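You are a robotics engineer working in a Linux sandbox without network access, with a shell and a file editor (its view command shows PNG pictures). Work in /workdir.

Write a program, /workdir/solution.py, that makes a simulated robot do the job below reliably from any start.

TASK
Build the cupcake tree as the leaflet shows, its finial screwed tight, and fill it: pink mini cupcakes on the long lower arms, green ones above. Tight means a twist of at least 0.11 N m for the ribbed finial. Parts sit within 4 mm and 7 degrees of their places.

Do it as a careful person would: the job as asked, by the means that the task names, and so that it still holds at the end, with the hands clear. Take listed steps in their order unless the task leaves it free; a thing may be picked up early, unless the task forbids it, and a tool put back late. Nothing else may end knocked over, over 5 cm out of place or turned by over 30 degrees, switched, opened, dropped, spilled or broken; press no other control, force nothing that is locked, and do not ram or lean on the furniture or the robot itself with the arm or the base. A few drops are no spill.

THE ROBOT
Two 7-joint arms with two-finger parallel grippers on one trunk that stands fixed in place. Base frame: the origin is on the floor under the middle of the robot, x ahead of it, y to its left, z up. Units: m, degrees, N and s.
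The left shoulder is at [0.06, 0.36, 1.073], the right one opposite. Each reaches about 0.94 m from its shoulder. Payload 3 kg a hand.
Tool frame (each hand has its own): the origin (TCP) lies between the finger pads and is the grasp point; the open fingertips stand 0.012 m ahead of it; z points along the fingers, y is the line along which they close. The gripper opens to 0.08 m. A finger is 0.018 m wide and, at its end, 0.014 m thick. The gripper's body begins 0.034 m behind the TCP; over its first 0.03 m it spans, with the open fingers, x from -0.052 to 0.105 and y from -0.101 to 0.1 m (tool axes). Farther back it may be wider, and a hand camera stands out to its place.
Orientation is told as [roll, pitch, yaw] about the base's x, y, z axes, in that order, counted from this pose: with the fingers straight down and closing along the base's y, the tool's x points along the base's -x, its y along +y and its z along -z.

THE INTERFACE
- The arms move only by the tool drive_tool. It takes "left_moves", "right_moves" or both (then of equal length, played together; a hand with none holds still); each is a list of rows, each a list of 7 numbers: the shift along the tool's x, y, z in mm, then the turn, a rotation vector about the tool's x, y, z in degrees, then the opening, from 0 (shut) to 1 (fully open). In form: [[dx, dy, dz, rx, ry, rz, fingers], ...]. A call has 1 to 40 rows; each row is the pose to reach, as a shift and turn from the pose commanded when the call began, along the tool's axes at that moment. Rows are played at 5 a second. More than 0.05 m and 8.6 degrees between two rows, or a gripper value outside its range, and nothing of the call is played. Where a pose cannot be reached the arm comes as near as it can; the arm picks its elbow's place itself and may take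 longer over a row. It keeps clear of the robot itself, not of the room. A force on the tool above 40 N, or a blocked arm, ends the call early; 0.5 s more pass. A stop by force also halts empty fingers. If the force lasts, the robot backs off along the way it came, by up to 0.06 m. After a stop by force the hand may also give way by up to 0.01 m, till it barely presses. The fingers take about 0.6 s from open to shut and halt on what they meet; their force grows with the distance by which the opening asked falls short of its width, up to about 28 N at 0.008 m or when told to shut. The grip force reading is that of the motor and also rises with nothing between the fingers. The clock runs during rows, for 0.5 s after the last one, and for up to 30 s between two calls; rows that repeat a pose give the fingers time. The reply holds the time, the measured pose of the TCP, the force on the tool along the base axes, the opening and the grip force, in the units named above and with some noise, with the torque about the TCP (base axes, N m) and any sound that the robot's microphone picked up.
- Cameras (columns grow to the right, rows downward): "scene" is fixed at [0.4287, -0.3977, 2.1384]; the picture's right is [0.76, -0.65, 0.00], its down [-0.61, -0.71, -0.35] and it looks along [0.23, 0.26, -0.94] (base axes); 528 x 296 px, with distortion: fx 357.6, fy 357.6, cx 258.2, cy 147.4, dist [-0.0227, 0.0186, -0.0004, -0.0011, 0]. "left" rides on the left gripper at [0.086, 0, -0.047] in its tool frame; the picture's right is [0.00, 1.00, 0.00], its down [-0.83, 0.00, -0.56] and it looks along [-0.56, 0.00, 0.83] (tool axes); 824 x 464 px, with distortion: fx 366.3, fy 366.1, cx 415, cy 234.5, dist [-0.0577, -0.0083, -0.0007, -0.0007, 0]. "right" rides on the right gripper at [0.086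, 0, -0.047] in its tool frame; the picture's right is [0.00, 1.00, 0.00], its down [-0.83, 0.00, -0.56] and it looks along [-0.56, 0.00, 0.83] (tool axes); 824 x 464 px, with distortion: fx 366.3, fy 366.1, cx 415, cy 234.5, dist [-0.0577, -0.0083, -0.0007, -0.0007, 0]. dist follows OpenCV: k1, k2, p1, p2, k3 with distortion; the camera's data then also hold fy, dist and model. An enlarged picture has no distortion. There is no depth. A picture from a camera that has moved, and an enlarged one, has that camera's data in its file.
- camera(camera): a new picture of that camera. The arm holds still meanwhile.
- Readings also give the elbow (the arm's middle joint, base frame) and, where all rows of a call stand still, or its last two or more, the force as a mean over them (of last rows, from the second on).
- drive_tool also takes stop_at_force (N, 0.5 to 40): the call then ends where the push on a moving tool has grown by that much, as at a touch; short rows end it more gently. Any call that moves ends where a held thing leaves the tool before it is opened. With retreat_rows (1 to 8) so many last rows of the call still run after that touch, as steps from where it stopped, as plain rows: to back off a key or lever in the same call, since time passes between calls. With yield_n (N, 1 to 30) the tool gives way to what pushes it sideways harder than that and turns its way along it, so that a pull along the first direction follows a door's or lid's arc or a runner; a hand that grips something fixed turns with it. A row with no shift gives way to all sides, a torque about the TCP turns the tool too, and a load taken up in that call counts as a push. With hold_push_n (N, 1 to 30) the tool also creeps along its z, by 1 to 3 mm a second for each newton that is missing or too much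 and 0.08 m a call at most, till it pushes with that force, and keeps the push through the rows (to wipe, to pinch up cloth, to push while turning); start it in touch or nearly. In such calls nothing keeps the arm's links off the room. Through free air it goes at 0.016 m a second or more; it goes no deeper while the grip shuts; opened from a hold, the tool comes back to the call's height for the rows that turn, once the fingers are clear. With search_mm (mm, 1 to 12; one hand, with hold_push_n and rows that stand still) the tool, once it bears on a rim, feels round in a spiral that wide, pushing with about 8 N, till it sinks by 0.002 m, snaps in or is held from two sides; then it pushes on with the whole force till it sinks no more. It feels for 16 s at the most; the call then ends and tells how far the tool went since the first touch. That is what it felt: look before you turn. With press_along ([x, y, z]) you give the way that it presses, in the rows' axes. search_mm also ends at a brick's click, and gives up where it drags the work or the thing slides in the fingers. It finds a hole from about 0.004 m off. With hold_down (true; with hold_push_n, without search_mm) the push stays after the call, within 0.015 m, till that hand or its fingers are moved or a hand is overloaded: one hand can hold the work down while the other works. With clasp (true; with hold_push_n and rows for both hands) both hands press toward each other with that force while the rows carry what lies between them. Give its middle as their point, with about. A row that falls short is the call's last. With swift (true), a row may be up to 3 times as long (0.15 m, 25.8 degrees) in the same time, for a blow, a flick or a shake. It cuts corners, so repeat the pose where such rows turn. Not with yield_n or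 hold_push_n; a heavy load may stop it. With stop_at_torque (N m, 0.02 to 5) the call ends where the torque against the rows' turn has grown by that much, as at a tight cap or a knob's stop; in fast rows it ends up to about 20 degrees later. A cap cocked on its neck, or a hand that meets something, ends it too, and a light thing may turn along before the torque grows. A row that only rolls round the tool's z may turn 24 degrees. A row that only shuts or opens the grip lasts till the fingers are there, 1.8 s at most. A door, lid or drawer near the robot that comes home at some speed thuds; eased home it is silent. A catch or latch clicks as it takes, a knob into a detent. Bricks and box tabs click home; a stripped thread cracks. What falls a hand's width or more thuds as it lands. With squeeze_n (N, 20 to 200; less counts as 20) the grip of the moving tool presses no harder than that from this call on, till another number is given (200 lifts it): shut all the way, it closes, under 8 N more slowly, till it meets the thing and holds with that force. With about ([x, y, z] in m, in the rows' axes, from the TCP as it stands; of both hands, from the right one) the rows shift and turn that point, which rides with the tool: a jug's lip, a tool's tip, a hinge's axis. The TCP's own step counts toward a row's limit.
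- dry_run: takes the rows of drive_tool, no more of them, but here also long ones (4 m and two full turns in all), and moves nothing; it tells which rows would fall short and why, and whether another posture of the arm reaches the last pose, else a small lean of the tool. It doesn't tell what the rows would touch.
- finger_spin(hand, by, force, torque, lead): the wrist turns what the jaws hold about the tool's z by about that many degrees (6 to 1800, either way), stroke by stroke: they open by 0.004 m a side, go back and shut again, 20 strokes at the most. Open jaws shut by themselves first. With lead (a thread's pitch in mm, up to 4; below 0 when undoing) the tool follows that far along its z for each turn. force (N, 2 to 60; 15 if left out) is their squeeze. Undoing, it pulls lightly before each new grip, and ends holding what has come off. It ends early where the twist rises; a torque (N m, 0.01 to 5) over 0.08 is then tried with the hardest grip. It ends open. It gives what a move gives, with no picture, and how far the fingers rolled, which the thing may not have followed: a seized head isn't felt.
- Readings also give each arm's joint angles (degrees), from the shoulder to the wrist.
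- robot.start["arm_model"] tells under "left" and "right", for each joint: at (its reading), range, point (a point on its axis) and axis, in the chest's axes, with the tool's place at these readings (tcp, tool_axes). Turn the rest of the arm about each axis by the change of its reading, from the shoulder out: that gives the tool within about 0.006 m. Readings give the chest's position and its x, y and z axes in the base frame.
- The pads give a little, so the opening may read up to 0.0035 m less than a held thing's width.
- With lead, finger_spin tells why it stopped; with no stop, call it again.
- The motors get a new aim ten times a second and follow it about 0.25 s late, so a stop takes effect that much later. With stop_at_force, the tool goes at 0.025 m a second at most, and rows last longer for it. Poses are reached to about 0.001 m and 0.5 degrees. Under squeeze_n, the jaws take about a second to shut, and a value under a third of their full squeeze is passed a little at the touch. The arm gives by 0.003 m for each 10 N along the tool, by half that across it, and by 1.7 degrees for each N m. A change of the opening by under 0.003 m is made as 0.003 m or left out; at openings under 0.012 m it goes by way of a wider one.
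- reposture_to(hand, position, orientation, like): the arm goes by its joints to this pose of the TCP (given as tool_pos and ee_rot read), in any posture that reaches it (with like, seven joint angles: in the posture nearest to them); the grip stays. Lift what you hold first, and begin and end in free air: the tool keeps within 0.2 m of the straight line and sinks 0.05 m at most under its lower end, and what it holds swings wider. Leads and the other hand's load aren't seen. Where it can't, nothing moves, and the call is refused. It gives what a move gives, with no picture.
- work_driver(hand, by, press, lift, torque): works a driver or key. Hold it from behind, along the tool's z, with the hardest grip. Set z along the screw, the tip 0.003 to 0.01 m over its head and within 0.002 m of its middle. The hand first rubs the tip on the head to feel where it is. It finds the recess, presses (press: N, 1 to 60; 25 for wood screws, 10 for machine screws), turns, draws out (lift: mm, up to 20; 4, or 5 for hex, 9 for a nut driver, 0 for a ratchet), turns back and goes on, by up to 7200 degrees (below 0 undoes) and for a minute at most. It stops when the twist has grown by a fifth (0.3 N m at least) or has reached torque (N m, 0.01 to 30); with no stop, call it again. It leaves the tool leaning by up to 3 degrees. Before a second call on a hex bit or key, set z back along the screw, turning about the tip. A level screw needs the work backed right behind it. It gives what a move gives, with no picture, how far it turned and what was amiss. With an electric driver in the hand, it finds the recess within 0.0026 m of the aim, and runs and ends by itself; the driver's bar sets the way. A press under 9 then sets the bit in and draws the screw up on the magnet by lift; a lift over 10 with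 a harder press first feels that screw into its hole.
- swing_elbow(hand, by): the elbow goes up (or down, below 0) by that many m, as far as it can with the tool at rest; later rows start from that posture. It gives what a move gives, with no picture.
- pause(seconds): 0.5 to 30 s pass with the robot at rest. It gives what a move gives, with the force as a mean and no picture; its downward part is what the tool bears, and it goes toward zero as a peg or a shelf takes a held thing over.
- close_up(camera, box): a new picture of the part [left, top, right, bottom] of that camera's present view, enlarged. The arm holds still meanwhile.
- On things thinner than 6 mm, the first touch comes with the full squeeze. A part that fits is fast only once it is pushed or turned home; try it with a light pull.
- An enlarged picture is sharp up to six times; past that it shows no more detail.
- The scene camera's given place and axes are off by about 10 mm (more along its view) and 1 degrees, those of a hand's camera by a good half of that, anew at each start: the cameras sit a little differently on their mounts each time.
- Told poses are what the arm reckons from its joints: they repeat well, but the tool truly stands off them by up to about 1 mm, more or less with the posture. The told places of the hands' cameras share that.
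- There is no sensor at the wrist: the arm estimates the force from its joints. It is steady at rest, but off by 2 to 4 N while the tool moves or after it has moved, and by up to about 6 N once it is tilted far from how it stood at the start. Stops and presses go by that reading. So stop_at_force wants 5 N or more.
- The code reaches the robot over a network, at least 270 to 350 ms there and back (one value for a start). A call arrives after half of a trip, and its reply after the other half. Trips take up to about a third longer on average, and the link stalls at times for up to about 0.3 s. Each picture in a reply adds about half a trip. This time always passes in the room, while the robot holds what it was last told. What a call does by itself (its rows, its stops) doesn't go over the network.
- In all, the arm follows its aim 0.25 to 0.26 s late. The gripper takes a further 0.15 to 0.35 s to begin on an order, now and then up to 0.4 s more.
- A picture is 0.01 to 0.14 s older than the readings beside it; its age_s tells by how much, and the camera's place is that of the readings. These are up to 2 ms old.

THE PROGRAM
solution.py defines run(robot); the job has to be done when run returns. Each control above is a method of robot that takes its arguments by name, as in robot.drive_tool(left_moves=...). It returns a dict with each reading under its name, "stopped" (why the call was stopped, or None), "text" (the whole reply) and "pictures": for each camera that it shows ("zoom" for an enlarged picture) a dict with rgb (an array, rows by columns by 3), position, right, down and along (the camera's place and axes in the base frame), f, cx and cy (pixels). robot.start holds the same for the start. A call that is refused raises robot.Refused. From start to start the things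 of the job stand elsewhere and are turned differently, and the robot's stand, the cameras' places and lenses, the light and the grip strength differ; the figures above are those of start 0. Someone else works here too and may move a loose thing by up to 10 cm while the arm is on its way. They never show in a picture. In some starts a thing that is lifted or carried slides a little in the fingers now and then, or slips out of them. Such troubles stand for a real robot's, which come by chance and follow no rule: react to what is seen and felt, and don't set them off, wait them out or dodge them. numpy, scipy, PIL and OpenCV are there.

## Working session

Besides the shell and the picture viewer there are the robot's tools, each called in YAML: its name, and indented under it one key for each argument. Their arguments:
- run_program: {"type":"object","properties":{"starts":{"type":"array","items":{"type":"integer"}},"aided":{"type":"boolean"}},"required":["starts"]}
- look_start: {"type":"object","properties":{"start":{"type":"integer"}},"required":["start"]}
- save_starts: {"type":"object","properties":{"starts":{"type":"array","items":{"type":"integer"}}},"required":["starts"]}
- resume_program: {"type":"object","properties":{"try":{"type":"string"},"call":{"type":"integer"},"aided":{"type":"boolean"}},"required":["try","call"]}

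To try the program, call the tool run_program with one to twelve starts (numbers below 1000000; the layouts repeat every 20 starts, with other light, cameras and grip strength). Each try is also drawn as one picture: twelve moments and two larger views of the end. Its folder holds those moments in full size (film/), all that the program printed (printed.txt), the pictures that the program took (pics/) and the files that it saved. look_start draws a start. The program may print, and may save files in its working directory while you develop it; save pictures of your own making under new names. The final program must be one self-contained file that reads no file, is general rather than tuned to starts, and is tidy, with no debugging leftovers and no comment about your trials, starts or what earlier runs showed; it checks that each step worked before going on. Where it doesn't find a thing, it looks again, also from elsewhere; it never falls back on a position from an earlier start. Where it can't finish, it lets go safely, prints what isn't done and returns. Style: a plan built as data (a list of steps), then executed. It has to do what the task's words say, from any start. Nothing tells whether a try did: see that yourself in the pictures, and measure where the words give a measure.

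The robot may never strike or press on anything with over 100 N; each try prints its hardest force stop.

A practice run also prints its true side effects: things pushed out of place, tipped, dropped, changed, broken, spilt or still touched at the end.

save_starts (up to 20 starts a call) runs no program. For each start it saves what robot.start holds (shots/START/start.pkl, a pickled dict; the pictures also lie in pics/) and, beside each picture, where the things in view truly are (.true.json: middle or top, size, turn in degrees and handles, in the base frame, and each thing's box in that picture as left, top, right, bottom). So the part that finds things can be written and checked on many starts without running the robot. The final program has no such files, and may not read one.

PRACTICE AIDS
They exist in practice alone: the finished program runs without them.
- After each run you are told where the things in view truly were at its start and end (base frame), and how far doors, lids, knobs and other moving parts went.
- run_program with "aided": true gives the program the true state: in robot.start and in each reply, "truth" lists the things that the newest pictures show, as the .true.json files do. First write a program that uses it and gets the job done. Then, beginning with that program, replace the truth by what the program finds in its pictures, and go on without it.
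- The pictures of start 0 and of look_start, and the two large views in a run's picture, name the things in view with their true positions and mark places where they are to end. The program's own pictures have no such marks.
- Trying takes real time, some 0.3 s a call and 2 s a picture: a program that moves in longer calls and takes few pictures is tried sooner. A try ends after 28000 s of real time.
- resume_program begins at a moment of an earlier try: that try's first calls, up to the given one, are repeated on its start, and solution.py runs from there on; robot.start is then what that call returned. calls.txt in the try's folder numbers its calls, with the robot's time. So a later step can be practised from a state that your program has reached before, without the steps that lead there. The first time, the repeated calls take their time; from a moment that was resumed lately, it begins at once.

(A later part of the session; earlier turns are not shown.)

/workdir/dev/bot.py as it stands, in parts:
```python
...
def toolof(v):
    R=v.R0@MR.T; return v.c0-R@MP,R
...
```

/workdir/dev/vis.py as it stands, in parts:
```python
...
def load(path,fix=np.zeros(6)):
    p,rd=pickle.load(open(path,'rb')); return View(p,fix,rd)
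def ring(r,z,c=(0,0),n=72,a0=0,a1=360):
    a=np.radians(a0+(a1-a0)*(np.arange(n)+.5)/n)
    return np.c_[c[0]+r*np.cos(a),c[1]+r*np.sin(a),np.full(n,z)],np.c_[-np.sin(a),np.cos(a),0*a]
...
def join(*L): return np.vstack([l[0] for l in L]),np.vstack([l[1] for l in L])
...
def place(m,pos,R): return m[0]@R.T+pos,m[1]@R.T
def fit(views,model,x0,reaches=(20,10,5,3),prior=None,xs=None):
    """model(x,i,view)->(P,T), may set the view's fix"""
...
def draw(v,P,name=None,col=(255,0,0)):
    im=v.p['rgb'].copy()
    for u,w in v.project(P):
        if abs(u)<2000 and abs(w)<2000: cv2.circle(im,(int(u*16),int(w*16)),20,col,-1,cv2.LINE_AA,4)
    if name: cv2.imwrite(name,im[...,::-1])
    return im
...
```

```bash
cd /workdir; ls; ls dev runs; cat dev/vis.py; cat dev/bot.py; cat solution.py
```

```text
dev
pics
runs
shots
solution.py
start0
tab.py
dev:
__pycache__
base.py
bot.py
c1.py
c2.py
c3.py
e1.py
mont.py
vis.py

runs:
002_start1
003_start0
004_start1
005_start1
006_start0
006_start1
007_start1
008_start1
009_start1
import numpy as np, cv2, pickle
from scipy.spatial.transform import Rotation as Rot
from scipy.optimize import least_squares
R0=np.diag([-1.,1.,-1.])
def rot(roll=0,pitch=0,yaw=0): return Rot.from_euler('xyz',[roll,pitch,yaw],degrees=True).as_matrix()@R0
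def Rz(a): return Rot.from_euler('z',a,degrees=True).as_matrix()
class View:
    def __init__(s,p,fix=np.zeros(6),rd=None):
        s.p=p; s.rd=rd
        s.img=cv2.GaussianBlur(p['rgb'].astype(np.float32),(0,0),1.0)
        A=np.array([p['right'],p['down'],p['along']]).T
        u,_,vt=np.linalg.svd(A); s.R0=u@vt; s.c0=np.array(p['position'],float)
        s.set(fix)
    def set(s,fix):
        s.c=s.c0+s.R0@fix[:3]; s.R=s.R0@Rot.from_rotvec(fix[3:6]).as_matrix()
    def project(s,X):
        p=s.p; c=(np.asarray(X)-s.c)@s.R
        x,y=c[...,0]/c[...,2],c[...,1]/c[...,2]
        if p.get('dist') is not None:
            k1,k2,p1,p2,k3=p['dist']; r2=x*x+y*y; f=1+k1*r2+k2*r2*r2+k3*r2**3
            x,y=x*f+2*p1*x*y+p2*(r2+2*x*x),y*f+p1*(r2+2*y*y)+2*p2*x*y
        return np.stack([p['cx']+p['f']*x,p['cy']+p.get('fy',p['f'])*y],-1)
    def ray(s,uv):
        p=s.p; uv=np.atleast_2d(np.array(uv,float))
        K=np.array([[p['f'],0,p['cx']],[0,p.get('fy',p['f']),p['cy']],[0,0,1]])
        n=cv2.undistortPoints(uv[:,None],K,np.array(p['dist']) if p.get('dist') is not None else None)[:,0]
        d=np.c_[n,np.ones(len(n))]@s.R.T
        return d/np.linalg.norm(d,axis=1,keepdims=True)
    def onplane(s,uv,z):
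        d=s.ray(uv); return s.c+d*((z-s.c[2])/d[:,2])[:,None]
    def edges(s,P,T,reach):
        a=s.project(P); t=s.project(P+1e-4*T)-a; t/=np.linalg.norm(t,axis=1,keepdims=True)+1e-12
        n=np.c_[-t[:,1],t[:,0]]
        k=np.arange(-reach-2,reach+3)
        prof=0
        for o in(-3,-1.5,0,1.5,3):
            q=(a[:,None]+n[:,None]*k[None,:,None]+o*t[:,None]).astype(np.float32)
            prof=prof+cv2.remap(s.img,q[...,0],q[...,1],cv2.INTER_LINEAR,borderMode=cv2.BORDER_REPLICATE)/5
        g=np.linalg.norm(prof[:,2:]-prof[:,:-2],axis=2)/2
        k=k[1:-1]; w=g*np.exp(-0.5*(k/reach)**2); i=np.argmax(w[:,1:-1],1)+1; r=np.arange(len(P))
        l,m,h=g[r,i-1],g[r,i],g[r,i+1]
        off=k[i]+np.clip(0.5*(l-h)/np.minimum(l-2*m+h,-1e-6),-1,1)
        H,W=s.img.shape[:2]
        ok=(m>1.5)&(m>=l)&(m>=h)&(a[:,0]>4)&(a[:,0]<W-5)&(a[:,1]>4)&(a[:,1]<H-5)
        return a+n*off[:,None],n,ok
def load(path,fix=np.zeros(6)):
    p,rd=pickle.load(open(path,'rb')); return View(p,fix,rd)
def ring(r,z,c=(0,0),n=72,a0=0,a1=360):
    a=np.radians(a0+(a1-a0)*(np.arange(n)+.5)/n)
    return np.c_[c[0]+r*np.cos(a),c[1]+r*np.sin(a),np.full(n,z)],np.c_[-np.sin(a),np.cos(a),0*a]
def seg(a,b,n=6,m=0.15):
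    a,b=np.array(a,float),np.array(b,float); t=np.linspace(m,1-m,n)[:,None]
    return a+(b-a)*t,np.tile((b-a)/np.linalg.norm(b-a),(n,1))
def join(*L): return np.vstack([l[0] for l in L]),np.vstack([l[1] for l in L])
def ngon(k,af,z,c=(0,0),a0=0,n=6):
    r=af/2/np.cos(np.pi/k); A=np.radians(a0)+np.pi/k+2*np.pi*np.arange(k+1)/k
    V=np.c_[c[0]+r*np.cos(A),c[1]+r*np.sin(A),np.full(k+1,z)]
    return join(*[seg(V[i],V[i+1],n) for i in range(k)])
def place(m,pos,R): return m[0]@R.T+pos,m[1]@R.T
def fit(views,model,x0,reaches=(20,10,5,3),prior=None,xs=None):
    """model(x,i,view)->(P,T), may set the view's fix"""
    x=np.array(x0,float)
    for re in reaches:
        obs=[v.edges(*model(x,i,v),re) for i,v in enumerate(views)]
        def res(x):
            out=[]
            for i,(v,(q,n,ok)) in enumerate(zip(views,obs)):
                P,T=model(x,i,v); out.append((np.sum((v.project(P)-q)*n,1))[ok])
            if prior: out.append(prior(x))
            return np.concatenate(out)
        s=least_squares(res,x,loss='cauchy',f_scale=max(0.7,re/5),x_scale=xs if xs is not None else 'jac',max_nfev=30); x=s.x
    return x,s.fun
def shift_search(v,P,T,rad=90):
    a=v.project(P); t=v.project(P+1e-4*T)-a; t/=np.linalg.norm(t,axis=1,keepdims=True); n=np.c_[-t[:,1],t[:,0]]
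    im=cv2.GaussianBlur(v.img,(0,0),2); gx=cv2.Sobel(im,-1,1,0)/8; gy=cv2.Sobel(im,-1,0,1)/8
    H,W=im.shape[:2]; k=np.arange(-rad,rad+1,3); S=np.zeros((len(k),len(k)))
    for (u,w),nn in zip(np.round(a).astype(int),n):
        ix=np.ix_(np.clip(w+k,0,H-1),np.clip(u+k,0,W-1))
        S+=np.minimum(np.linalg.norm(gx[ix]*nn[0]+gy[ix]*nn[1],axis=2),6)
    j,i=np.unravel_index(S.argmax(),S.shape); return np.array([k[i],k[j]]),S.max()/len(a)
def draw(v,P,name=None,col=(255,0,0)):
    im=v.p['rgb'].copy()
    for u,w in v.project(P):
        if abs(u)<2000 and abs(w)<2000: cv2.circle(im,(int(u*16),int(w*16)),20,col,-1,cv2.LINE_AA,4)
    if name: cv2.imwrite(name,im[...,::-1])
    return im
def hubtop(R=0.029,af=0.0162,pr=0.021,pw=0.0088):
    return join(ring(R,0),ngon(6,af,0),*[ngon(4,pw,0,(pr*np.cos(np.radians(a)),pr*np.sin(np.radians(a))),a,5) for a in(0,120,240)])
import sys; sys.path.insert(0,'/workdir/dev')
from vis import *
np.set_printoptions(precision=2,suppress=True,linewidth=160)
MP=np.array([0.0857,0,-0.0476]); a=np.radians(34.21)
MR=np.array([[0,1,0],[-np.cos(a),0,-np.sin(a)],[-np.sin(a),0,np.cos(a)]]).T
class Bot:
    def __init__(s,robot,run='006_start1'):
        s.r=robot; s.last=robot.start; s.n=0
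        s.open={h:min(1,robot.start[h+'_gripper_width']/0.08) for h in('left','right')}
        s.aim={h:s.pose(h) for h in s.open}
        s.fix={'left':np.load(f'/workdir/runs/{run}/fixL.npy'),'right':np.load(f'/workdir/runs/{run}/fixR.npy')}
    def pose(s,h): return np.array(s.last[h+'_tool_pos']),rot(*s.last[h+'_ee_rot'])
    def call(s,name,**k):
        r=getattr(s.r,name)(**k); s.n+=1
        if 'left_tool_pos' in r: s.last=r
        return r
    def go(s,h,p=None,R=None,g=None,step=0.04,ang=8.0,hold=0,tag=None,**k):
        p0,Rc=s.aim[h]
        R=Rc if R is None else R; p=p0 if p is None else np.array(p,float)
        d=Rc.T@(p-p0); w=Rot.from_matrix(Rc.T@R).as_rotvec(degrees=True)
        n=max(1,int(np.ceil(max(np.linalg.norm(d)/step,np.linalg.norm(w)/ang))))
        if g is not None: s.open[h]=g
        rows=[[*map(float,d*1000*i/n),*map(float,w*i/n),float(s.open[h])] for i in range(1,n+1)]; rows+=[rows[-1]]*hold
        r=s.call('drive_tool',**{h+'_moves':rows},**k)
        s.aim[h]=s.pose(h) if r['stopped'] or 'hold_push_n' in k or 'yield_n' in k else (p,R)
        if tag or r['stopped']: s.show(h,tag,p,R)
        return r
    def up(s,h,dz,**k): return s.go(h,s.aim[h][0]+[0,0,dz],**k)
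    def show(s,h,tag,p=None,R=None):
        r=s.last; q,Q=s.pose(h)
        extra=[l for l in r['text'].split('\n') if not l.startswith(('left','right','chest','time_s','truth'))]
        print(s.n,tag,r[h+'_tool_pos'],'' if p is None else ((q-p)*1000,Rot.from_matrix(Q@R.T).as_rotvec(degrees=True)),'F',r[h+'_force'],'M',r[h+'_moment'],'w',r[h+'_gripper_width'],r[h+'_gripper_force'],'J',np.round(r[h+'_joint angles']),' | '.join(extra)[:260])
    def settle(s,h,p,R,tol=0.0004,n=4):
        for i in range(n):
            e=np.array(p)-s.pose(h)[0]
            if np.linalg.norm(e[:2])<tol: break
            s.go(h,s.aim[h][0]+e*0.7,hold=1)
        print('settle',i,(s.pose(h)[0]-p)*1000)
    def pic(s,cam,name=None,box=None):
        r=s.call('camera',camera=cam) if box is None else s.call('close_up',camera=cam,box=[int(b) for b in box])
        p=r['pictures'][cam if box is None else 'zoom']
        if name:
            cv2.imwrite(name+'.png',p['rgb'][...,::-1]); pickle.dump((p,{k:v for k,v in s.last.items() if k!='pictures'}),open(name+'.pkl','wb'))
        return View(p,s.fix.get(cam,np.zeros(6)))
    def zoom(s,cam,X,half,name=None):
        pos,R=s.pose(cam); A=R@MR
        p=dict(rgb=np.zeros((4,4,3)),f=366.3,cx=415,cy=234.5,dist=[-0.0577,-0.0083,0,0,0],position=pos+R@MP,right=A[:,0],down=A[:,1],along=A[:,2])
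        v=View(p,s.fix[cam]); u,w_=v.project(X)
        w=min(411,max(70,366*half/np.dot(np.array(X)-v.c,v.R[:,2]))); h=w*464/824
        u=np.clip(u,w,824-w); w_=np.clip(w_,h,464-h)
        return s.pic(cam,name,[u-w,w_-h,u+w,w_+h])
    def truth(s,*names):
        for t in s.last.get('truth',[]) if isinstance(s.last.get('truth'),list) else []:
            if any(n in t['name'] for n in names): print('   ',t['name'],t['centre'],t['yaw'],t['tilt'])
def eye(X,dist,pitch,yaw,off=0):
    R=rot(0,pitch,yaw); a=np.radians(34.21-off)
    return np.array(X)-dist*R@np.array([-np.sin(a),0,np.cos(a)])-R@MP,R
def toolof(v):
    R=v.R0@MR.T; return v.c0-R@MP,R
boss=join(ring(.019,0),ngon(6,.0166,0))
def meas(v,m,X,yaw):
    sh,sc=shift_search(v,*place(m,X,Rz(yaw)),45); c=v.onplane(v.project(X)+sh,X[2])[0]
    x,r=fit([v],lambda x,i,v:place(m,x[:3],Rot.from_rotvec([*x[4:6],0]).as_matrix()@Rz(x[3])),[*c,yaw,0,0],(16,8,4,3))
    print('meas',x[:3]*1000,x[3],np.degrees(x[4:]),np.median(abs(r)),len(r)); return x[:3],x[3]
import sys; sys.path.insert(0,'/workdir/dev')
from bot import *
def run(robot):
    b=Bot(robot); b.n=29; h='right'
    A=np.array([0.7523,-0.0727,0.79])
    b.up(h,0.05)
    b.go(h,[0.655,-0.19,1.0],rot(0,0,-70),g=1)
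    b.go(h,[0.655,-0.19,0.87]); b.go(h,[0.655,-0.19,0.828],step=0.02,tag='at hub')
    b.go(h,g=0,hold=3,tag='grip'); b.up(h,0.05,step=0.02,tag='lift'); b.pic(h,'hubheld')
    b.go(h,[0.655,-0.19,1.075]); b.go(h,[A[0],A[1],1.075],rot(0,0,-20),tag='over'); b.pic(h,'hubover')
    b.go(h,[A[0],A[1],1.05],hold=1,tag='over')
    b.go(h,[A[0],A[1],0.945],step=0.02,stop_at_force=8,tag='down'); b.pic(h,'hubdown')
    b.go(h,g=1,hold=3,tag='open'); b.up(h,0.08,tag='up')
    X=np.array([A[0],A[1],0.876])
    b.go(h,*eye(X,0.25,0,-20)); meas(b.zoom(h,X,0.06,'hubon'),hubtop(.029,.0166,.021,.0084),X,80)
    b.go(h,[0.55,-0.3,1.05],rot(0,0,0))
    h='left'
    b.go(h,[0.65,0.3,0.95],rot(0,0,-90),g=0.4); b.go(h,[0.70,0.322,0.85],rot(0,0,-180))
    b.go(h,[0.70,0.322,0.790],step=0.02,tag='at arm'); b.pic(h,'armpre')
    b.go(h,g=0,hold=3,tag='grip'); b.up(h,0.04,step=0.008,tag='lift'); b.pic(h,'armheld')
    b.go(h,[0.68,0.25,0.97]); b.go(h,[0.66,0.1,1.0],rot(0,0,-80)); b.pic(h,'armheld2')
    b.go('right',*eye([0.66,0.07,0.98],0.25,-50,60)); b.zoom('right',[0.652,0.056,0.98],0.05,'peg'); b.zoom('right',[0.66,0.1,0.99],0.1,'pegw')
```

```bash
cd /workdir; ls runs/009_start1 runs/009_start1/pics; cat runs/009_start1/calls.txt | cut -c1-220; cat dev/mont.py
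```

```text
runs/009_start1:
armheld.pkl
armheld.png
armheld2.pkl
armheld2.png
armpre.pkl
armpre.png
calls.txt
film
film.png
hubdown.pkl
hubdown.png
hubheld.pkl
hubheld.png
hubon.pkl
hubon.png
hubover.pkl
hubover.png
peg.pkl
peg.png
pegw.pkl
pegw.png
pics
printed.txt
solution.py

runs/009_start1/pics:
047_right.json
047_right.png
051_right.json
051_right.png
055_right.json
055_right.png
060_zoom.json
060_zoom.png
066_left.json
066_left.png
070_left.json
070_left.png
074_left.json
074_left.png
077_zoom.json
077_zoom.png
078_zoom.json
078_zoom.png
1 2.3 s drive_tool
2 5.4 s drive_tool
3 7.3 s drive_tool
4 10.5 s drive_tool
5 12.5 s drive_tool
6 15.0 s drive_tool
7 16.7 s drive_tool
8 18.6 s drive_tool
9 20.7 s drive_tool
10 22.6 s drive_tool
11 23.9 s drive_tool
12 26.1 s drive_tool
13 26.4 s close_up
14 28.7 s drive_tool
15 31.0 s drive_tool
16 32.9 s drive_tool
17 35.3 s drive_tool
18 37.2 s drive_tool
19 39.1 s drive_tool
20 39.6 s camera
21 40.2 s close_up
22 42.3 s drive_tool
23 42.7 s close_up
24 44.1 s drive_tool
25 44.5 s close_up
26 47.6 s drive_tool
27 47.9 s close_up
28 50.0 s drive_tool
29 51.4 s drive_tool
30 52.7 s drive_tool
31 55.2 s drive_tool
32 56.9 s drive_tool
33 58.4 s drive_tool
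34 60.7 s drive_tool
35 62.2 s drive_tool
36 62.9 s camera
37 65.0 s drive_tool
38 67.3 s drive_tool
39 67.7 s camera
40 69.2 s drive_tool
41 75.0 s drive_tool
42 75.4 s camera
43 77.7 s drive_tool
44 79.0 s drive_tool
45 80.3 s drive_tool
46 80.7 s close_up
47 83.6 s drive_tool
48 87.0 s drive_tool
49 90.3 s drive_tool
50 91.8 s drive_tool
51 92.2 s camera
52 94.5 s drive_tool
53 96.6 s drive_tool
54 97.0 s camera
55 98.9 s drive_tool
56 102.3 s drive_tool
57 102.8 s camera
58 106.2 s drive_tool
59 106.5 s close_up
60 107.1 s close_up
import sys
from PIL import Image, ImageDraw
def mont(files,out,cols=2,rot=True,W=824,H=464):
    rows=(len(files)+cols-1)//cols
    im=Image.new('RGB',(W*cols,H*rows))
    for i,f in enumerate(files):
        a=Image.open(f).convert('RGB')
        if rot: a=a.rotate(180)
        a=a.resize((W,H),Image.LANCZOS)
        ImageDraw.Draw(a).text((4,4),f.split('/')[-1],fill=(255,0,0))
        im.paste(a,((i%cols)*W,(i//cols)*H))
    im.save(out)
if __name__=='__main__':
    d=sys.argv[1]; mont([f'{d}/{n}.png' for n in sys.argv[3:]],'pics/'+sys.argv[2]+'.png')
```

```bash
cd /workdir; python3 dev/mont.py runs/009_start1 m1 peg pegw armpre armheld armheld2 hubheld hubover hubdown; cat runs/009_start1/printed.txt | cut -c1-400
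```

```text
33 at hub [0.6547, -0.1896, 0.8289] (array([-0.3,  0.4,  0.9]), array([-0.15, -0.16, -0.2 ])) F [-0.9, -0.5, -1.0] M [0.01, 0.01, -0.15] w 0.0798 0.1 J [ 22.  32.  -6. 112.   6.  36.  83.] stops so far: 1, the hardest at 40 N
34 grip [0.6546, -0.19, 0.8279] (array([-0.4,  0. , -0.1]), array([-0.15, -0.16, -0.2 ])) F [-0.4, -0.1, -1.9] M [0.0, 0.07, -0.17] w 0.0564 36.6 J [ 22.  32.  -6. 112.   6.  36.  83.] stops so far: 1, the hardest at 40 N
35 lift [0.6541, -0.1891, 0.8782] (array([-0.9,  0.9,  0.2]), array([-0.19, -0.07, -0.2 ])) F [-1.2, -0.2, -1.9] M [0.05, -0.07, -0.14] w 0.0563 37.2 J [ 23.  27.  -7. 112.   5.  41.  83.] stops so far: 1, the hardest at 40 N
38 over [0.7522, -0.0728, 1.0756] (array([-0.1, -0.1,  0.6]), array([-0.09,  0.03, -0.2 ])) F [-1.9, -1.1, -0.9] M [-0.02, -0.13, -0.07] w 0.0563 37.3 J [22. 41.  0. 57. -0. 82. 43.] stops so far: 1, the hardest at 40 N
40 over [0.7526, -0.0725, 1.0504] (array([0.3, 0.2, 0.4]), array([-0.09,  0.03, -0.3 ])) F [-1.3, 0.4, -1.9] M [0.1, 0.02, -0.05] w 0.0563 36.9 J [22. 41.  0. 61. -0. 78. 43.] stops so far: 1, the hardest at 40 N
41 down [0.7524, -0.0725, 0.9454] (array([0.1, 0.2, 0.4]), array([ 0.09, -0.03, -0.3 ])) F [-1.0, -0.5, -1.0] M [0.15, 0.06, 0.01] w 0.0563 36.8 J [22. 44.  0. 71. -0. 64. 43.] stops so far: 1, the hardest at 40 N
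43 open [0.7523, -0.0735, 0.946] (array([ 0. , -0.8,  1. ]), array([ 0.09, -0.03, -0.3 ])) F [1.0, -2.6, 0.0] M [0.19, 0.14, -0.04] w 0.08 0.1 J [22. 44.  0. 71. -0. 65. 43.] stops so far: 1, the hardest at 40 N
44 up [0.7522, -0.073, 1.0266] (array([-0.1, -0.3,  1.6]), array([ 0.09, -0.03, -0.3 ])) F [-0.2, -1.3, -0.8] M [0.12, 0.08, -0.11] w 0.08 0.1 J [22. 41.  0. 65. -0. 74. 43.] stops so far: 1, the hardest at 40 N
meas [752.44 -73.17 875.81] 80.295485725147 [0.05 0.14] 0.20405447235505952 124
50 at arm [0.7004, 0.3222, 0.7938] (array([0.4, 0.2, 3.8]), array([-0.2, -0.2, -0.2])) F [0.2, -0.8, 7.2] M [-0.12, -0.02, 0.03] w 0.0317 0.0 J [  -4.   40.    8.  105.   -8.   35. -172.] stops so far: 1, the hardest at 40 N
52 grip [0.6997, 0.3222, 0.7902] (array([-0.3,  0.2,  0.2]), array([ 0.2,  0.1, -0.1])) F [1.5, -1.7, 1.6] M [-0.01, 0.08, 0.16] w 0.0072 37.4 J [  -4.   40.    7.  105.   -8.   36. -171.] stops so far: 1, the hardest at 40 N
53 lift [0.6994, 0.323, 0.8303] (array([-0.6,  1. ,  0.3]), array([ 0.2,  0.1, -0.1])) F [-1.7, -3.0, -1.9] M [0.14, -0.33, -0.03] w 0.0072 37.1 J [  -4.   35.    8.  106.   -8.   39. -172.] stops so far: 1, the hardest at 40 N
```

View /workdir/pics/m1.png

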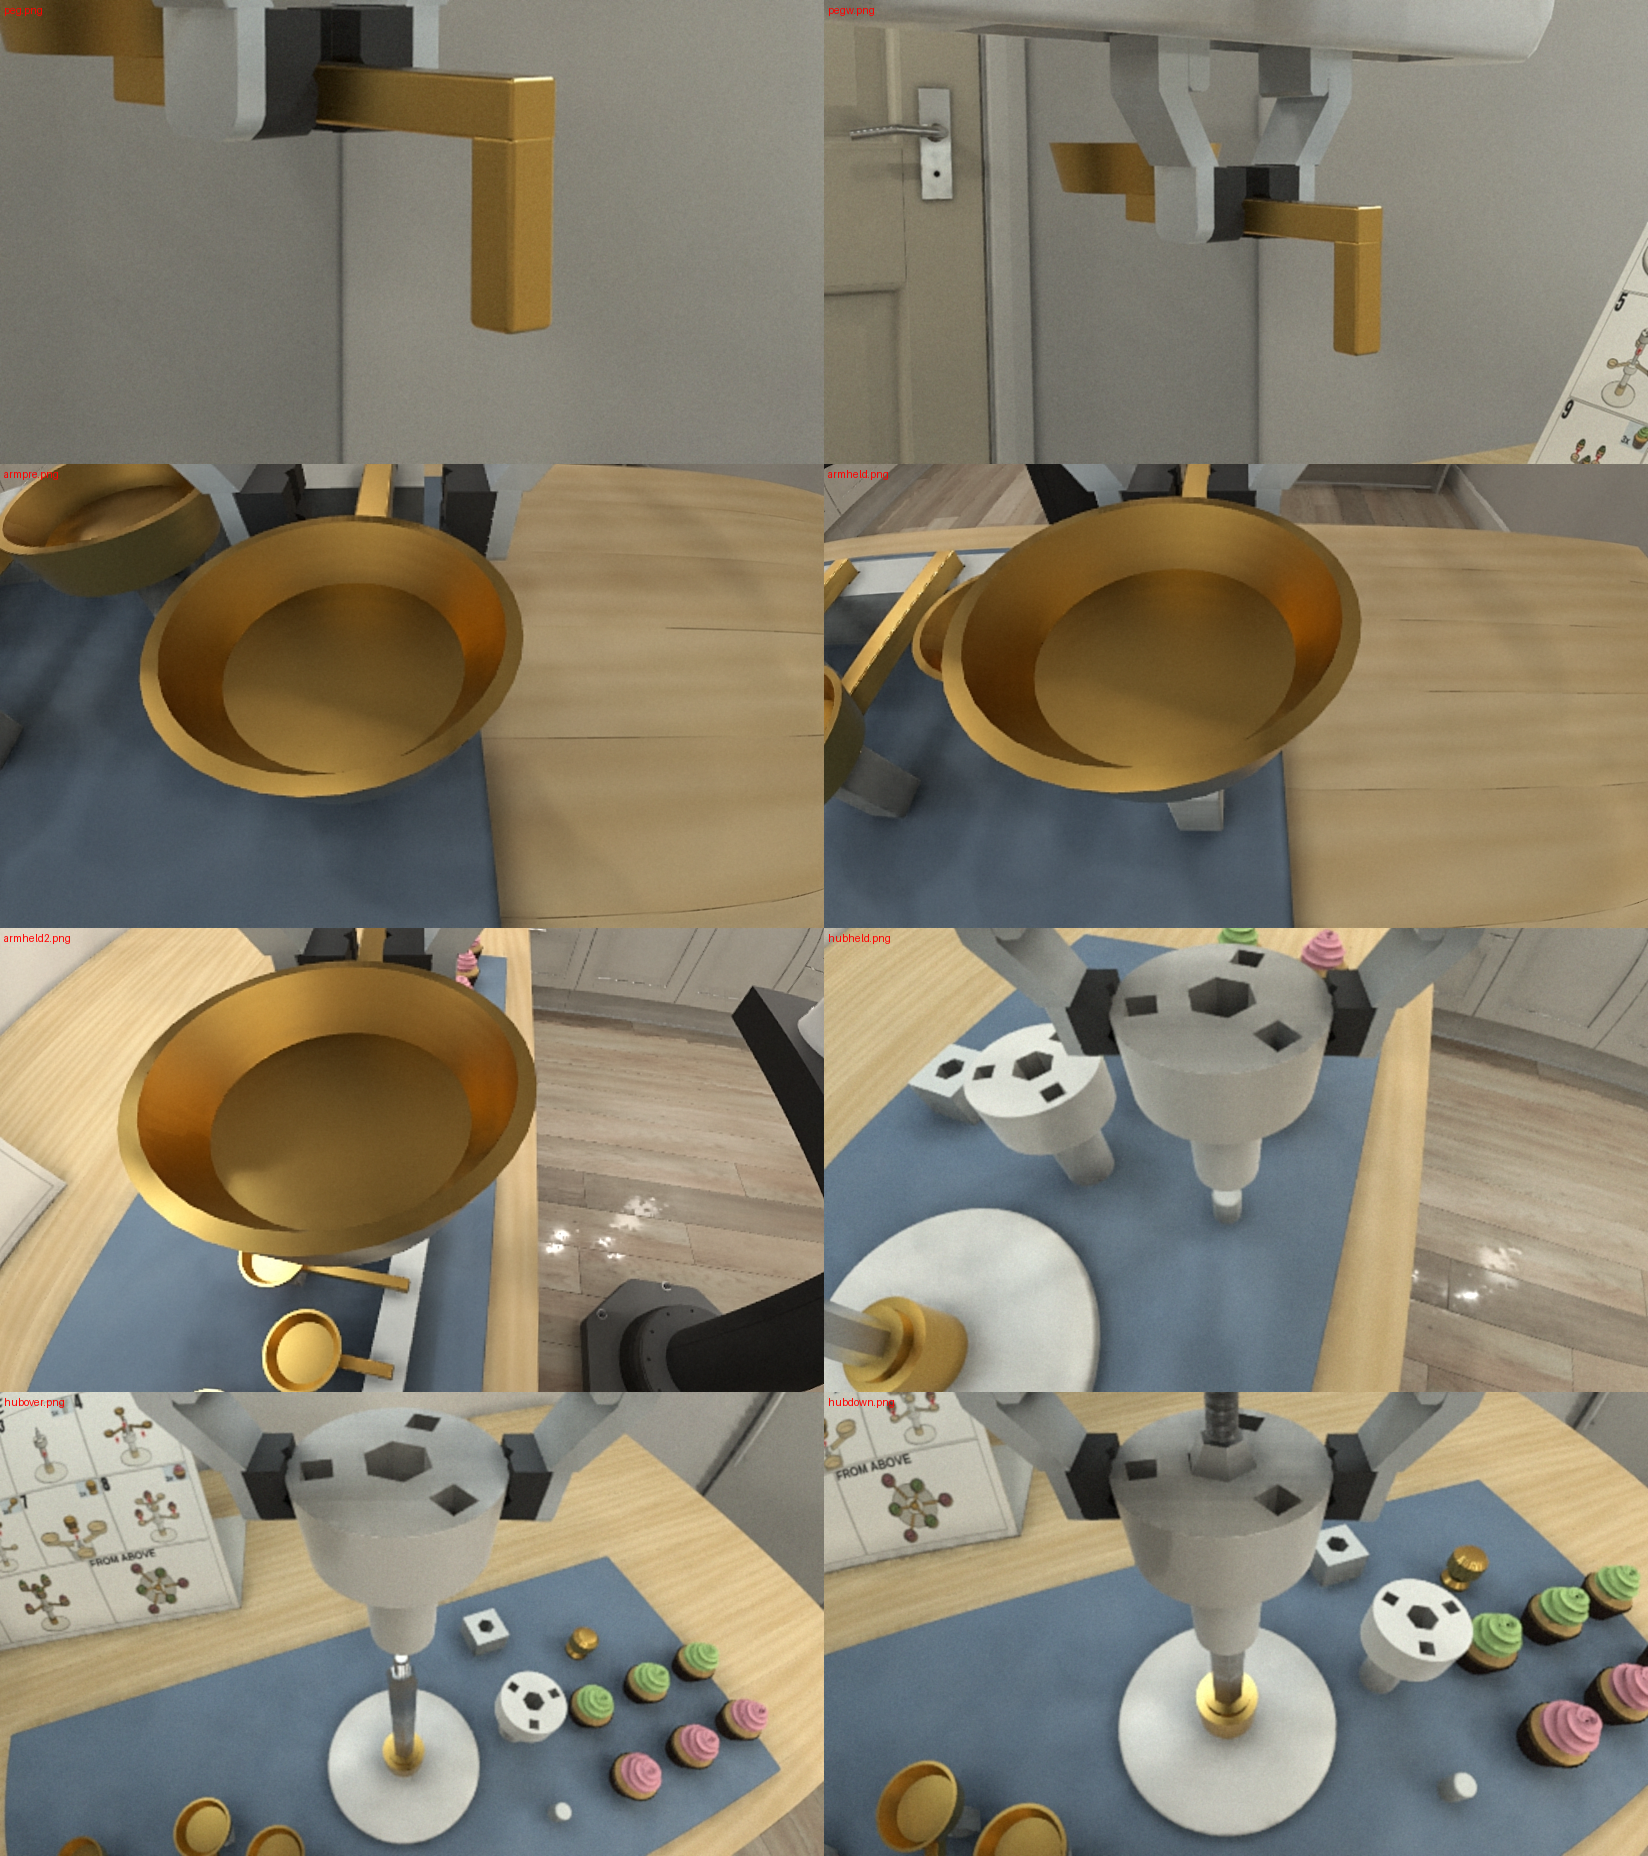

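View /workdir/start0/pics/000_scene.png

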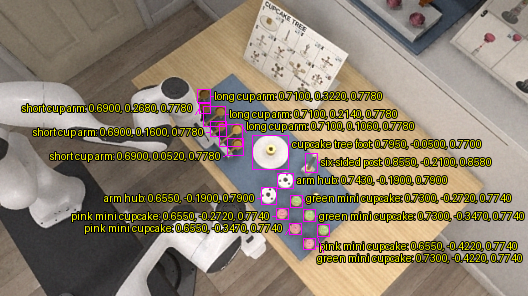

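```bash
cd /workdir; python3 -c "
from PIL import Image
a=Image.open('runs/009_start1/peg.png').rotate(180).crop((440,260,590,350)).resize((900,540),Image.LANCZOS)
b=Image.open('runs/009_start1/hubon.png').rotate(180)
b=b.crop((212,80,612,380)).resize((720,540),Image.LANCZOS)
im=Image.new('RGB',(1620,540)); im.paste(a,(0,0)); im.paste(b,(900,0)); im.save('pics/m2.png')"; cat dev/c1.py | head -60; cat runs/008_start1/solution.py
```

```text
from vis import *
np.set_printoptions(precision=3,suppress=True,linewidth=160)
for run in('006_start1','006_start0'):
    V=[load(f'../runs/{run}/rh{i}.pkl') for i in range(10)]
    X=np.array([0.655,-0.19,0.83]); poses=[]
    for v in V:
        P,T=place(hubtop(),X,Rz(-90)); sh,sc=shift_search(v,P,T,120)
        c=v.onplane(v.project(X)+sh,0.83)[0]
        def m(x,i,v): return place(hubtop(0.029,*x[6:9]),x[:3],Rot.from_rotvec(x[3:6]).as_matrix()@Rz(-90))
        x,r=fit([v],m,[*c,0,0,0,0.0162,0.021,0.0088],(12,6,3))
        print(sc.round(1),(x[:3]-X)*1000,np.degrees(x[3:6]),x[6:]*1000,len(r),np.median(abs(r)).round(2),v.p['f'])
        Rm=Rot.from_rotvec(x[3:6]).as_matrix()
        poses.append((v.R0.T@(x[:3]-v.c0),v.R0.T@Rm))
    def res(y,idx,w=0.05):
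        out=[]
        for i in idx:
            v=V[i]; v.set(y[:6]); pc,Rc=poses[i]
            out+=[(v.c+v.R@pc-y[6:9])*1000,Rot.from_matrix(v.R@Rc@Rot.from_rotvec(y[9:12]).as_matrix().T).as_rotvec()*1000*w]
        return np.concatenate(out)
    for idx in ([0,1,2,3,5,6,7,8,9],[0,1,2,3,5,6]):
        s=least_squares(res,[0]*6+[*X]+[0]*3,args=(idx,),x_scale='jac')
        print('fix',s.x[:3]*1000,np.degrees(s.x[3:6]),'pos',(s.x[6:9]-X)*1000,np.degrees(s.x[9:]))
        if len(idx)==9:
            r=res(s.x,range(10)).reshape(-1,6); r[:,3:]*=0.0573/0.05; print(r); np.save(f'../runs/{run}/fixR.npy',s.x[:6])
import sys; sys.path.insert(0,'/workdir/dev')
from bot import *
def run(robot):
    b=Bot(robot); h='right'
    b.go('left',[0.5,0.35,1.1],rot(0,0,0))
    R=rot(0,-10,0)
    b.go(h,[0.77,-0.1,1.0],rot(0,0,0)) 
    R=rot(0,-12,20)
    b.go(h,[0.795,-0.05,0.88],rot(0,-12,20),g=0.7)
    b.go(h,[0.795,-0.05,0.86],rot(0,0,-70))
    b.go(h,[0.795,-0.05,0.779],step=0.02,tag='at foot')
    b.go(h,g=0,hold=3,tag='grip',yield_n=5)
    b.up(h,0.012,step=0.005,tag='lift')
    b.go(h,[0.752,-0.072,0.791],rot(0,0,-50),tag='carry',step=0.02,ang=5)
    b.up(h,-0.02,step=0.005,stop_at_force=10,tag='down')
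    b.go(h,g=0.7,hold=2); b.up(h,0.08)
    X=np.array([0.752,-0.072,0.79])
    b.go(h,*eye(X,0.2,-15,-10)); X,yaw=meas(b.zoom(h,X,0.04,'boss'),boss,X,20)
    b.go(h,[0.78,-0.15,1.02],rot(0,-15,0),g=0.5)
    b.go(h,[0.855,-0.21,0.99]); b.go(h,[0.855,-0.21,0.928],step=0.02,tag='at post')
    b.go(h,g=0,hold=3,tag='grip'); b.up(h,0.035,step=0.008,tag='lift'); b.up(h,0.035,tag='lift')
    b.pic(h,'postheld'); b.zoom(h,b.pose(h)[0]-[0,0,0.15],0.05,'postheldz')
    b.go(h,[X[0],X[1],0.928+0.036+0.02],rot(0,-15,yaw-30),tag='over')
    b.zoom(h,X+[0,0,0.025],0.07,'postover')
    b.go(h,[X[0],X[1],0.928+0.036+0.003],hold=1,tag='over')
    b.zoom(h,X+[0,0,0.015],0.06,'postover2')
    b.up(h,-0.035,step=0.005,stop_at_force=8,tag='in')
    b.zoom(h,X+[0,0,0.015],0.06,'postin')
    if b.pose(h)[0][2]>0.945:
        b.go(h,hold=5,hold_push_n=10,search_mm=4,press_along=[float(x) for x in b.aim[h][1].T@[0,0,-1]],tag='search')
    b.go(h,g=0.5,hold=2,tag='open'); b.up(h,0.06)
    b.pic(h,'postdone')
```

View /workdir/pics/m2.png

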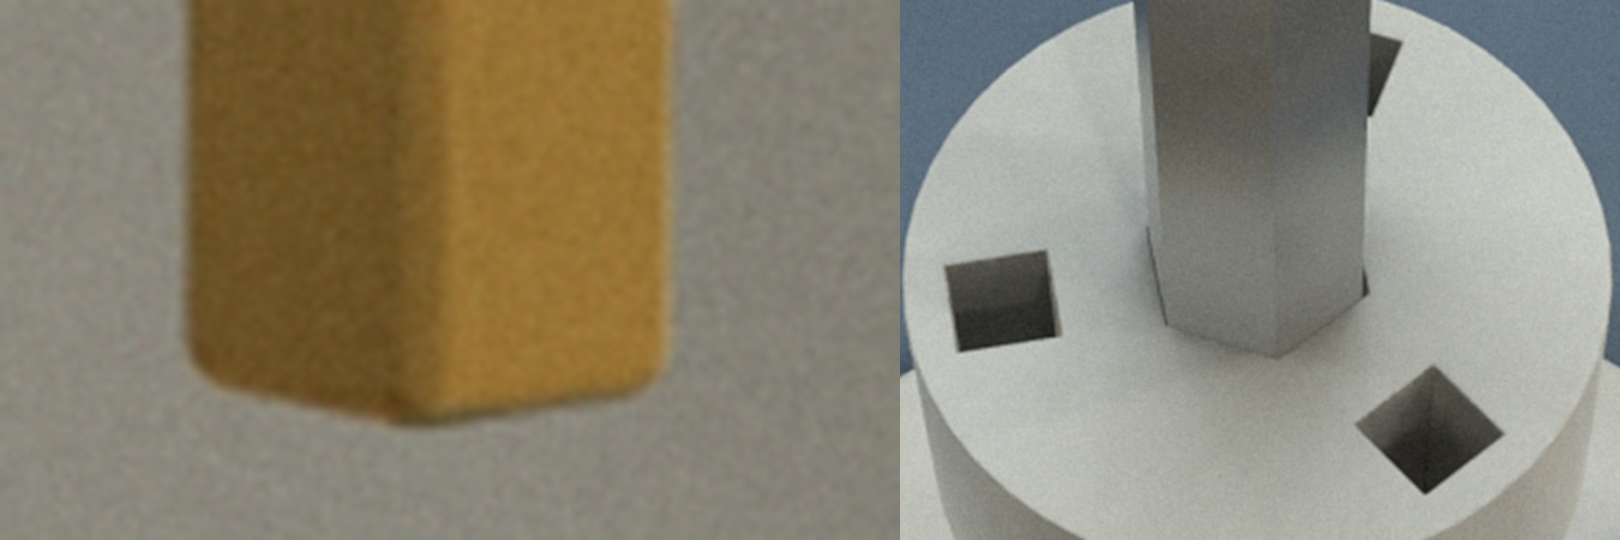

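```bash
cd /workdir/dev; cat > c4.py <<'E'
from bot import *
fix=np.load('../runs/006_start1/fixL.npy')
for n in ['armpre','armheld','armheld2']:
    v=load(f'../runs/009_start1/{n}.pkl',fix); p,R=toolof(v)
    # arm frame: origin cup rim centre, x outwards, z up
    F=R@np.diag([1,-1,-1.])
    def m(x,i,v):
        M=join(ring(.0236,0,n=96),ring(x[5],0,n=96),ring(x[6],x[7],n=96))
        return place(M,p+F@x[:3],F@Rot.from_rotvec([x[3],x[4],0]).as_matrix())
    x,r=fit([v],m,[0.045,0,0.0103,0,0,.02155,.0165,-.012],(16,8,5,3))
    print(n,x[:3]*1000,np.degrees(x[3:5]),x[5:]*1000,np.median(abs(r)),len(r))
    draw(v,m(x,0,v)[0],f'../pics/{n}_fit.png')
E
python3 c4.py; cd ..; python3 dev/mont.py pics m3 armheld_fit armheld2_fit
```

```text
armpre [44.76 -1.6   6.77] [0.28 0.23] [21.53 17.53 -9.08] 0.1116440491677873 271
armheld [43.94 -0.21  9.51] [-2.    0.39] [23.6  17.47 -9.58] 0.35842448131919136 179
armheld2 [43.95 -0.25  9.4 ] [-1.88  0.61] [23.61 17.54 -9.62] 0.4683988711996183 177
```

View /workdir/pics/m3.png

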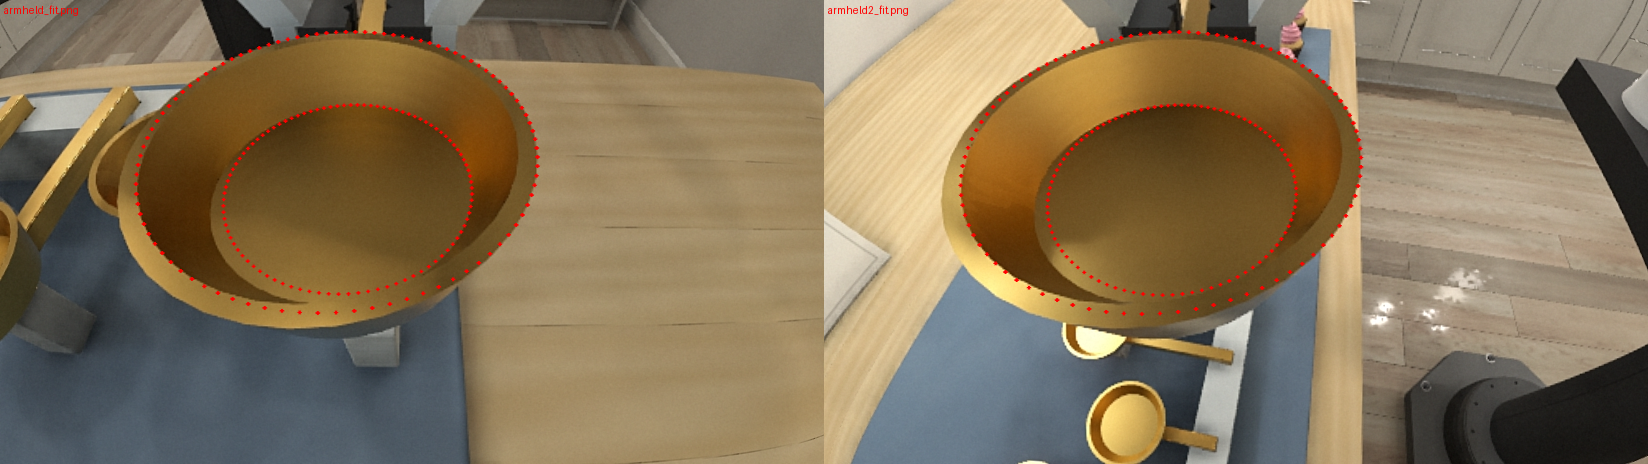

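```bash
cd /workdir/dev; cat > c4.py <<'E'
from bot import *
fix=np.load('../runs/006_start1/fixL.npy')
cup=join(ring(.0236,0,n=96),ring(.02153,0,n=96),ring(.01753,-.0091,n=96))
for n in ['armpre','armheld','armheld2']:
    v=load(f'../runs/009_start1/{n}.pkl',fix); p,R=toolof(v)
    F=R@np.diag([1,-1,-1.])
    def m(x,i,v): return place(cup,p+F@x[:3],F@Rot.from_rotvec([x[3],x[4],0]).as_matrix())
    out=[]
    for y in(-2,-1,0,1,2):
      for z in(7,9,11):
        x,r=fit([v],m,[0.045,y/1000,z/1000,0,0],(12,6,3)); out.append(((abs(r)<.5).sum(),x))
    s,x=max(out,key=lambda o:o[0])
    print(n,x[:3]*1000,np.degrees(x[3:5]),s,[o[0] for o in out],p)
E
python3 c4.py
```

```text
armpre [44.76 -1.6   6.77] [0.28 0.23] 268 [np.int64(266), np.int64(255), np.int64(27), np.int64(266), np.int64(268), np.int64(47), np.int64(267), np.int64(74), np.int64(42), np.int64(56), np.int64(75), np.int64(37), np.int64(48), np.int64(34), np.int64(23)] [0.7  0.32 0.79]
armheld [45.8  -1.17 10.6 ] [-0.03 -0.2 ] 263 [np.int64(246), np.int64(262), np.int64(262), np.int64(69), np.int64(262), np.int64(263), np.int64(71), np.int64(262), np.int64(263), np.int64(27), np.int64(48), np.int64(54), np.int64(20), np.int64(61), np.int64(53)] [0.7  0.32 0.83]
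armheld2 [45.78 -1.19 10.6 ] [-0.01 -0.25] 256 [np.int64(255), np.int64(255), np.int64(256), np.int64(70), np.int64(255), np.int64(255), np.int64(179), np.int64(255), np.int64(255), np.int64(23), np.int64(57), np.int64(46), np.int64(24), np.int64(49), np.int64(54)] [0.66 0.1  1.  ]
```

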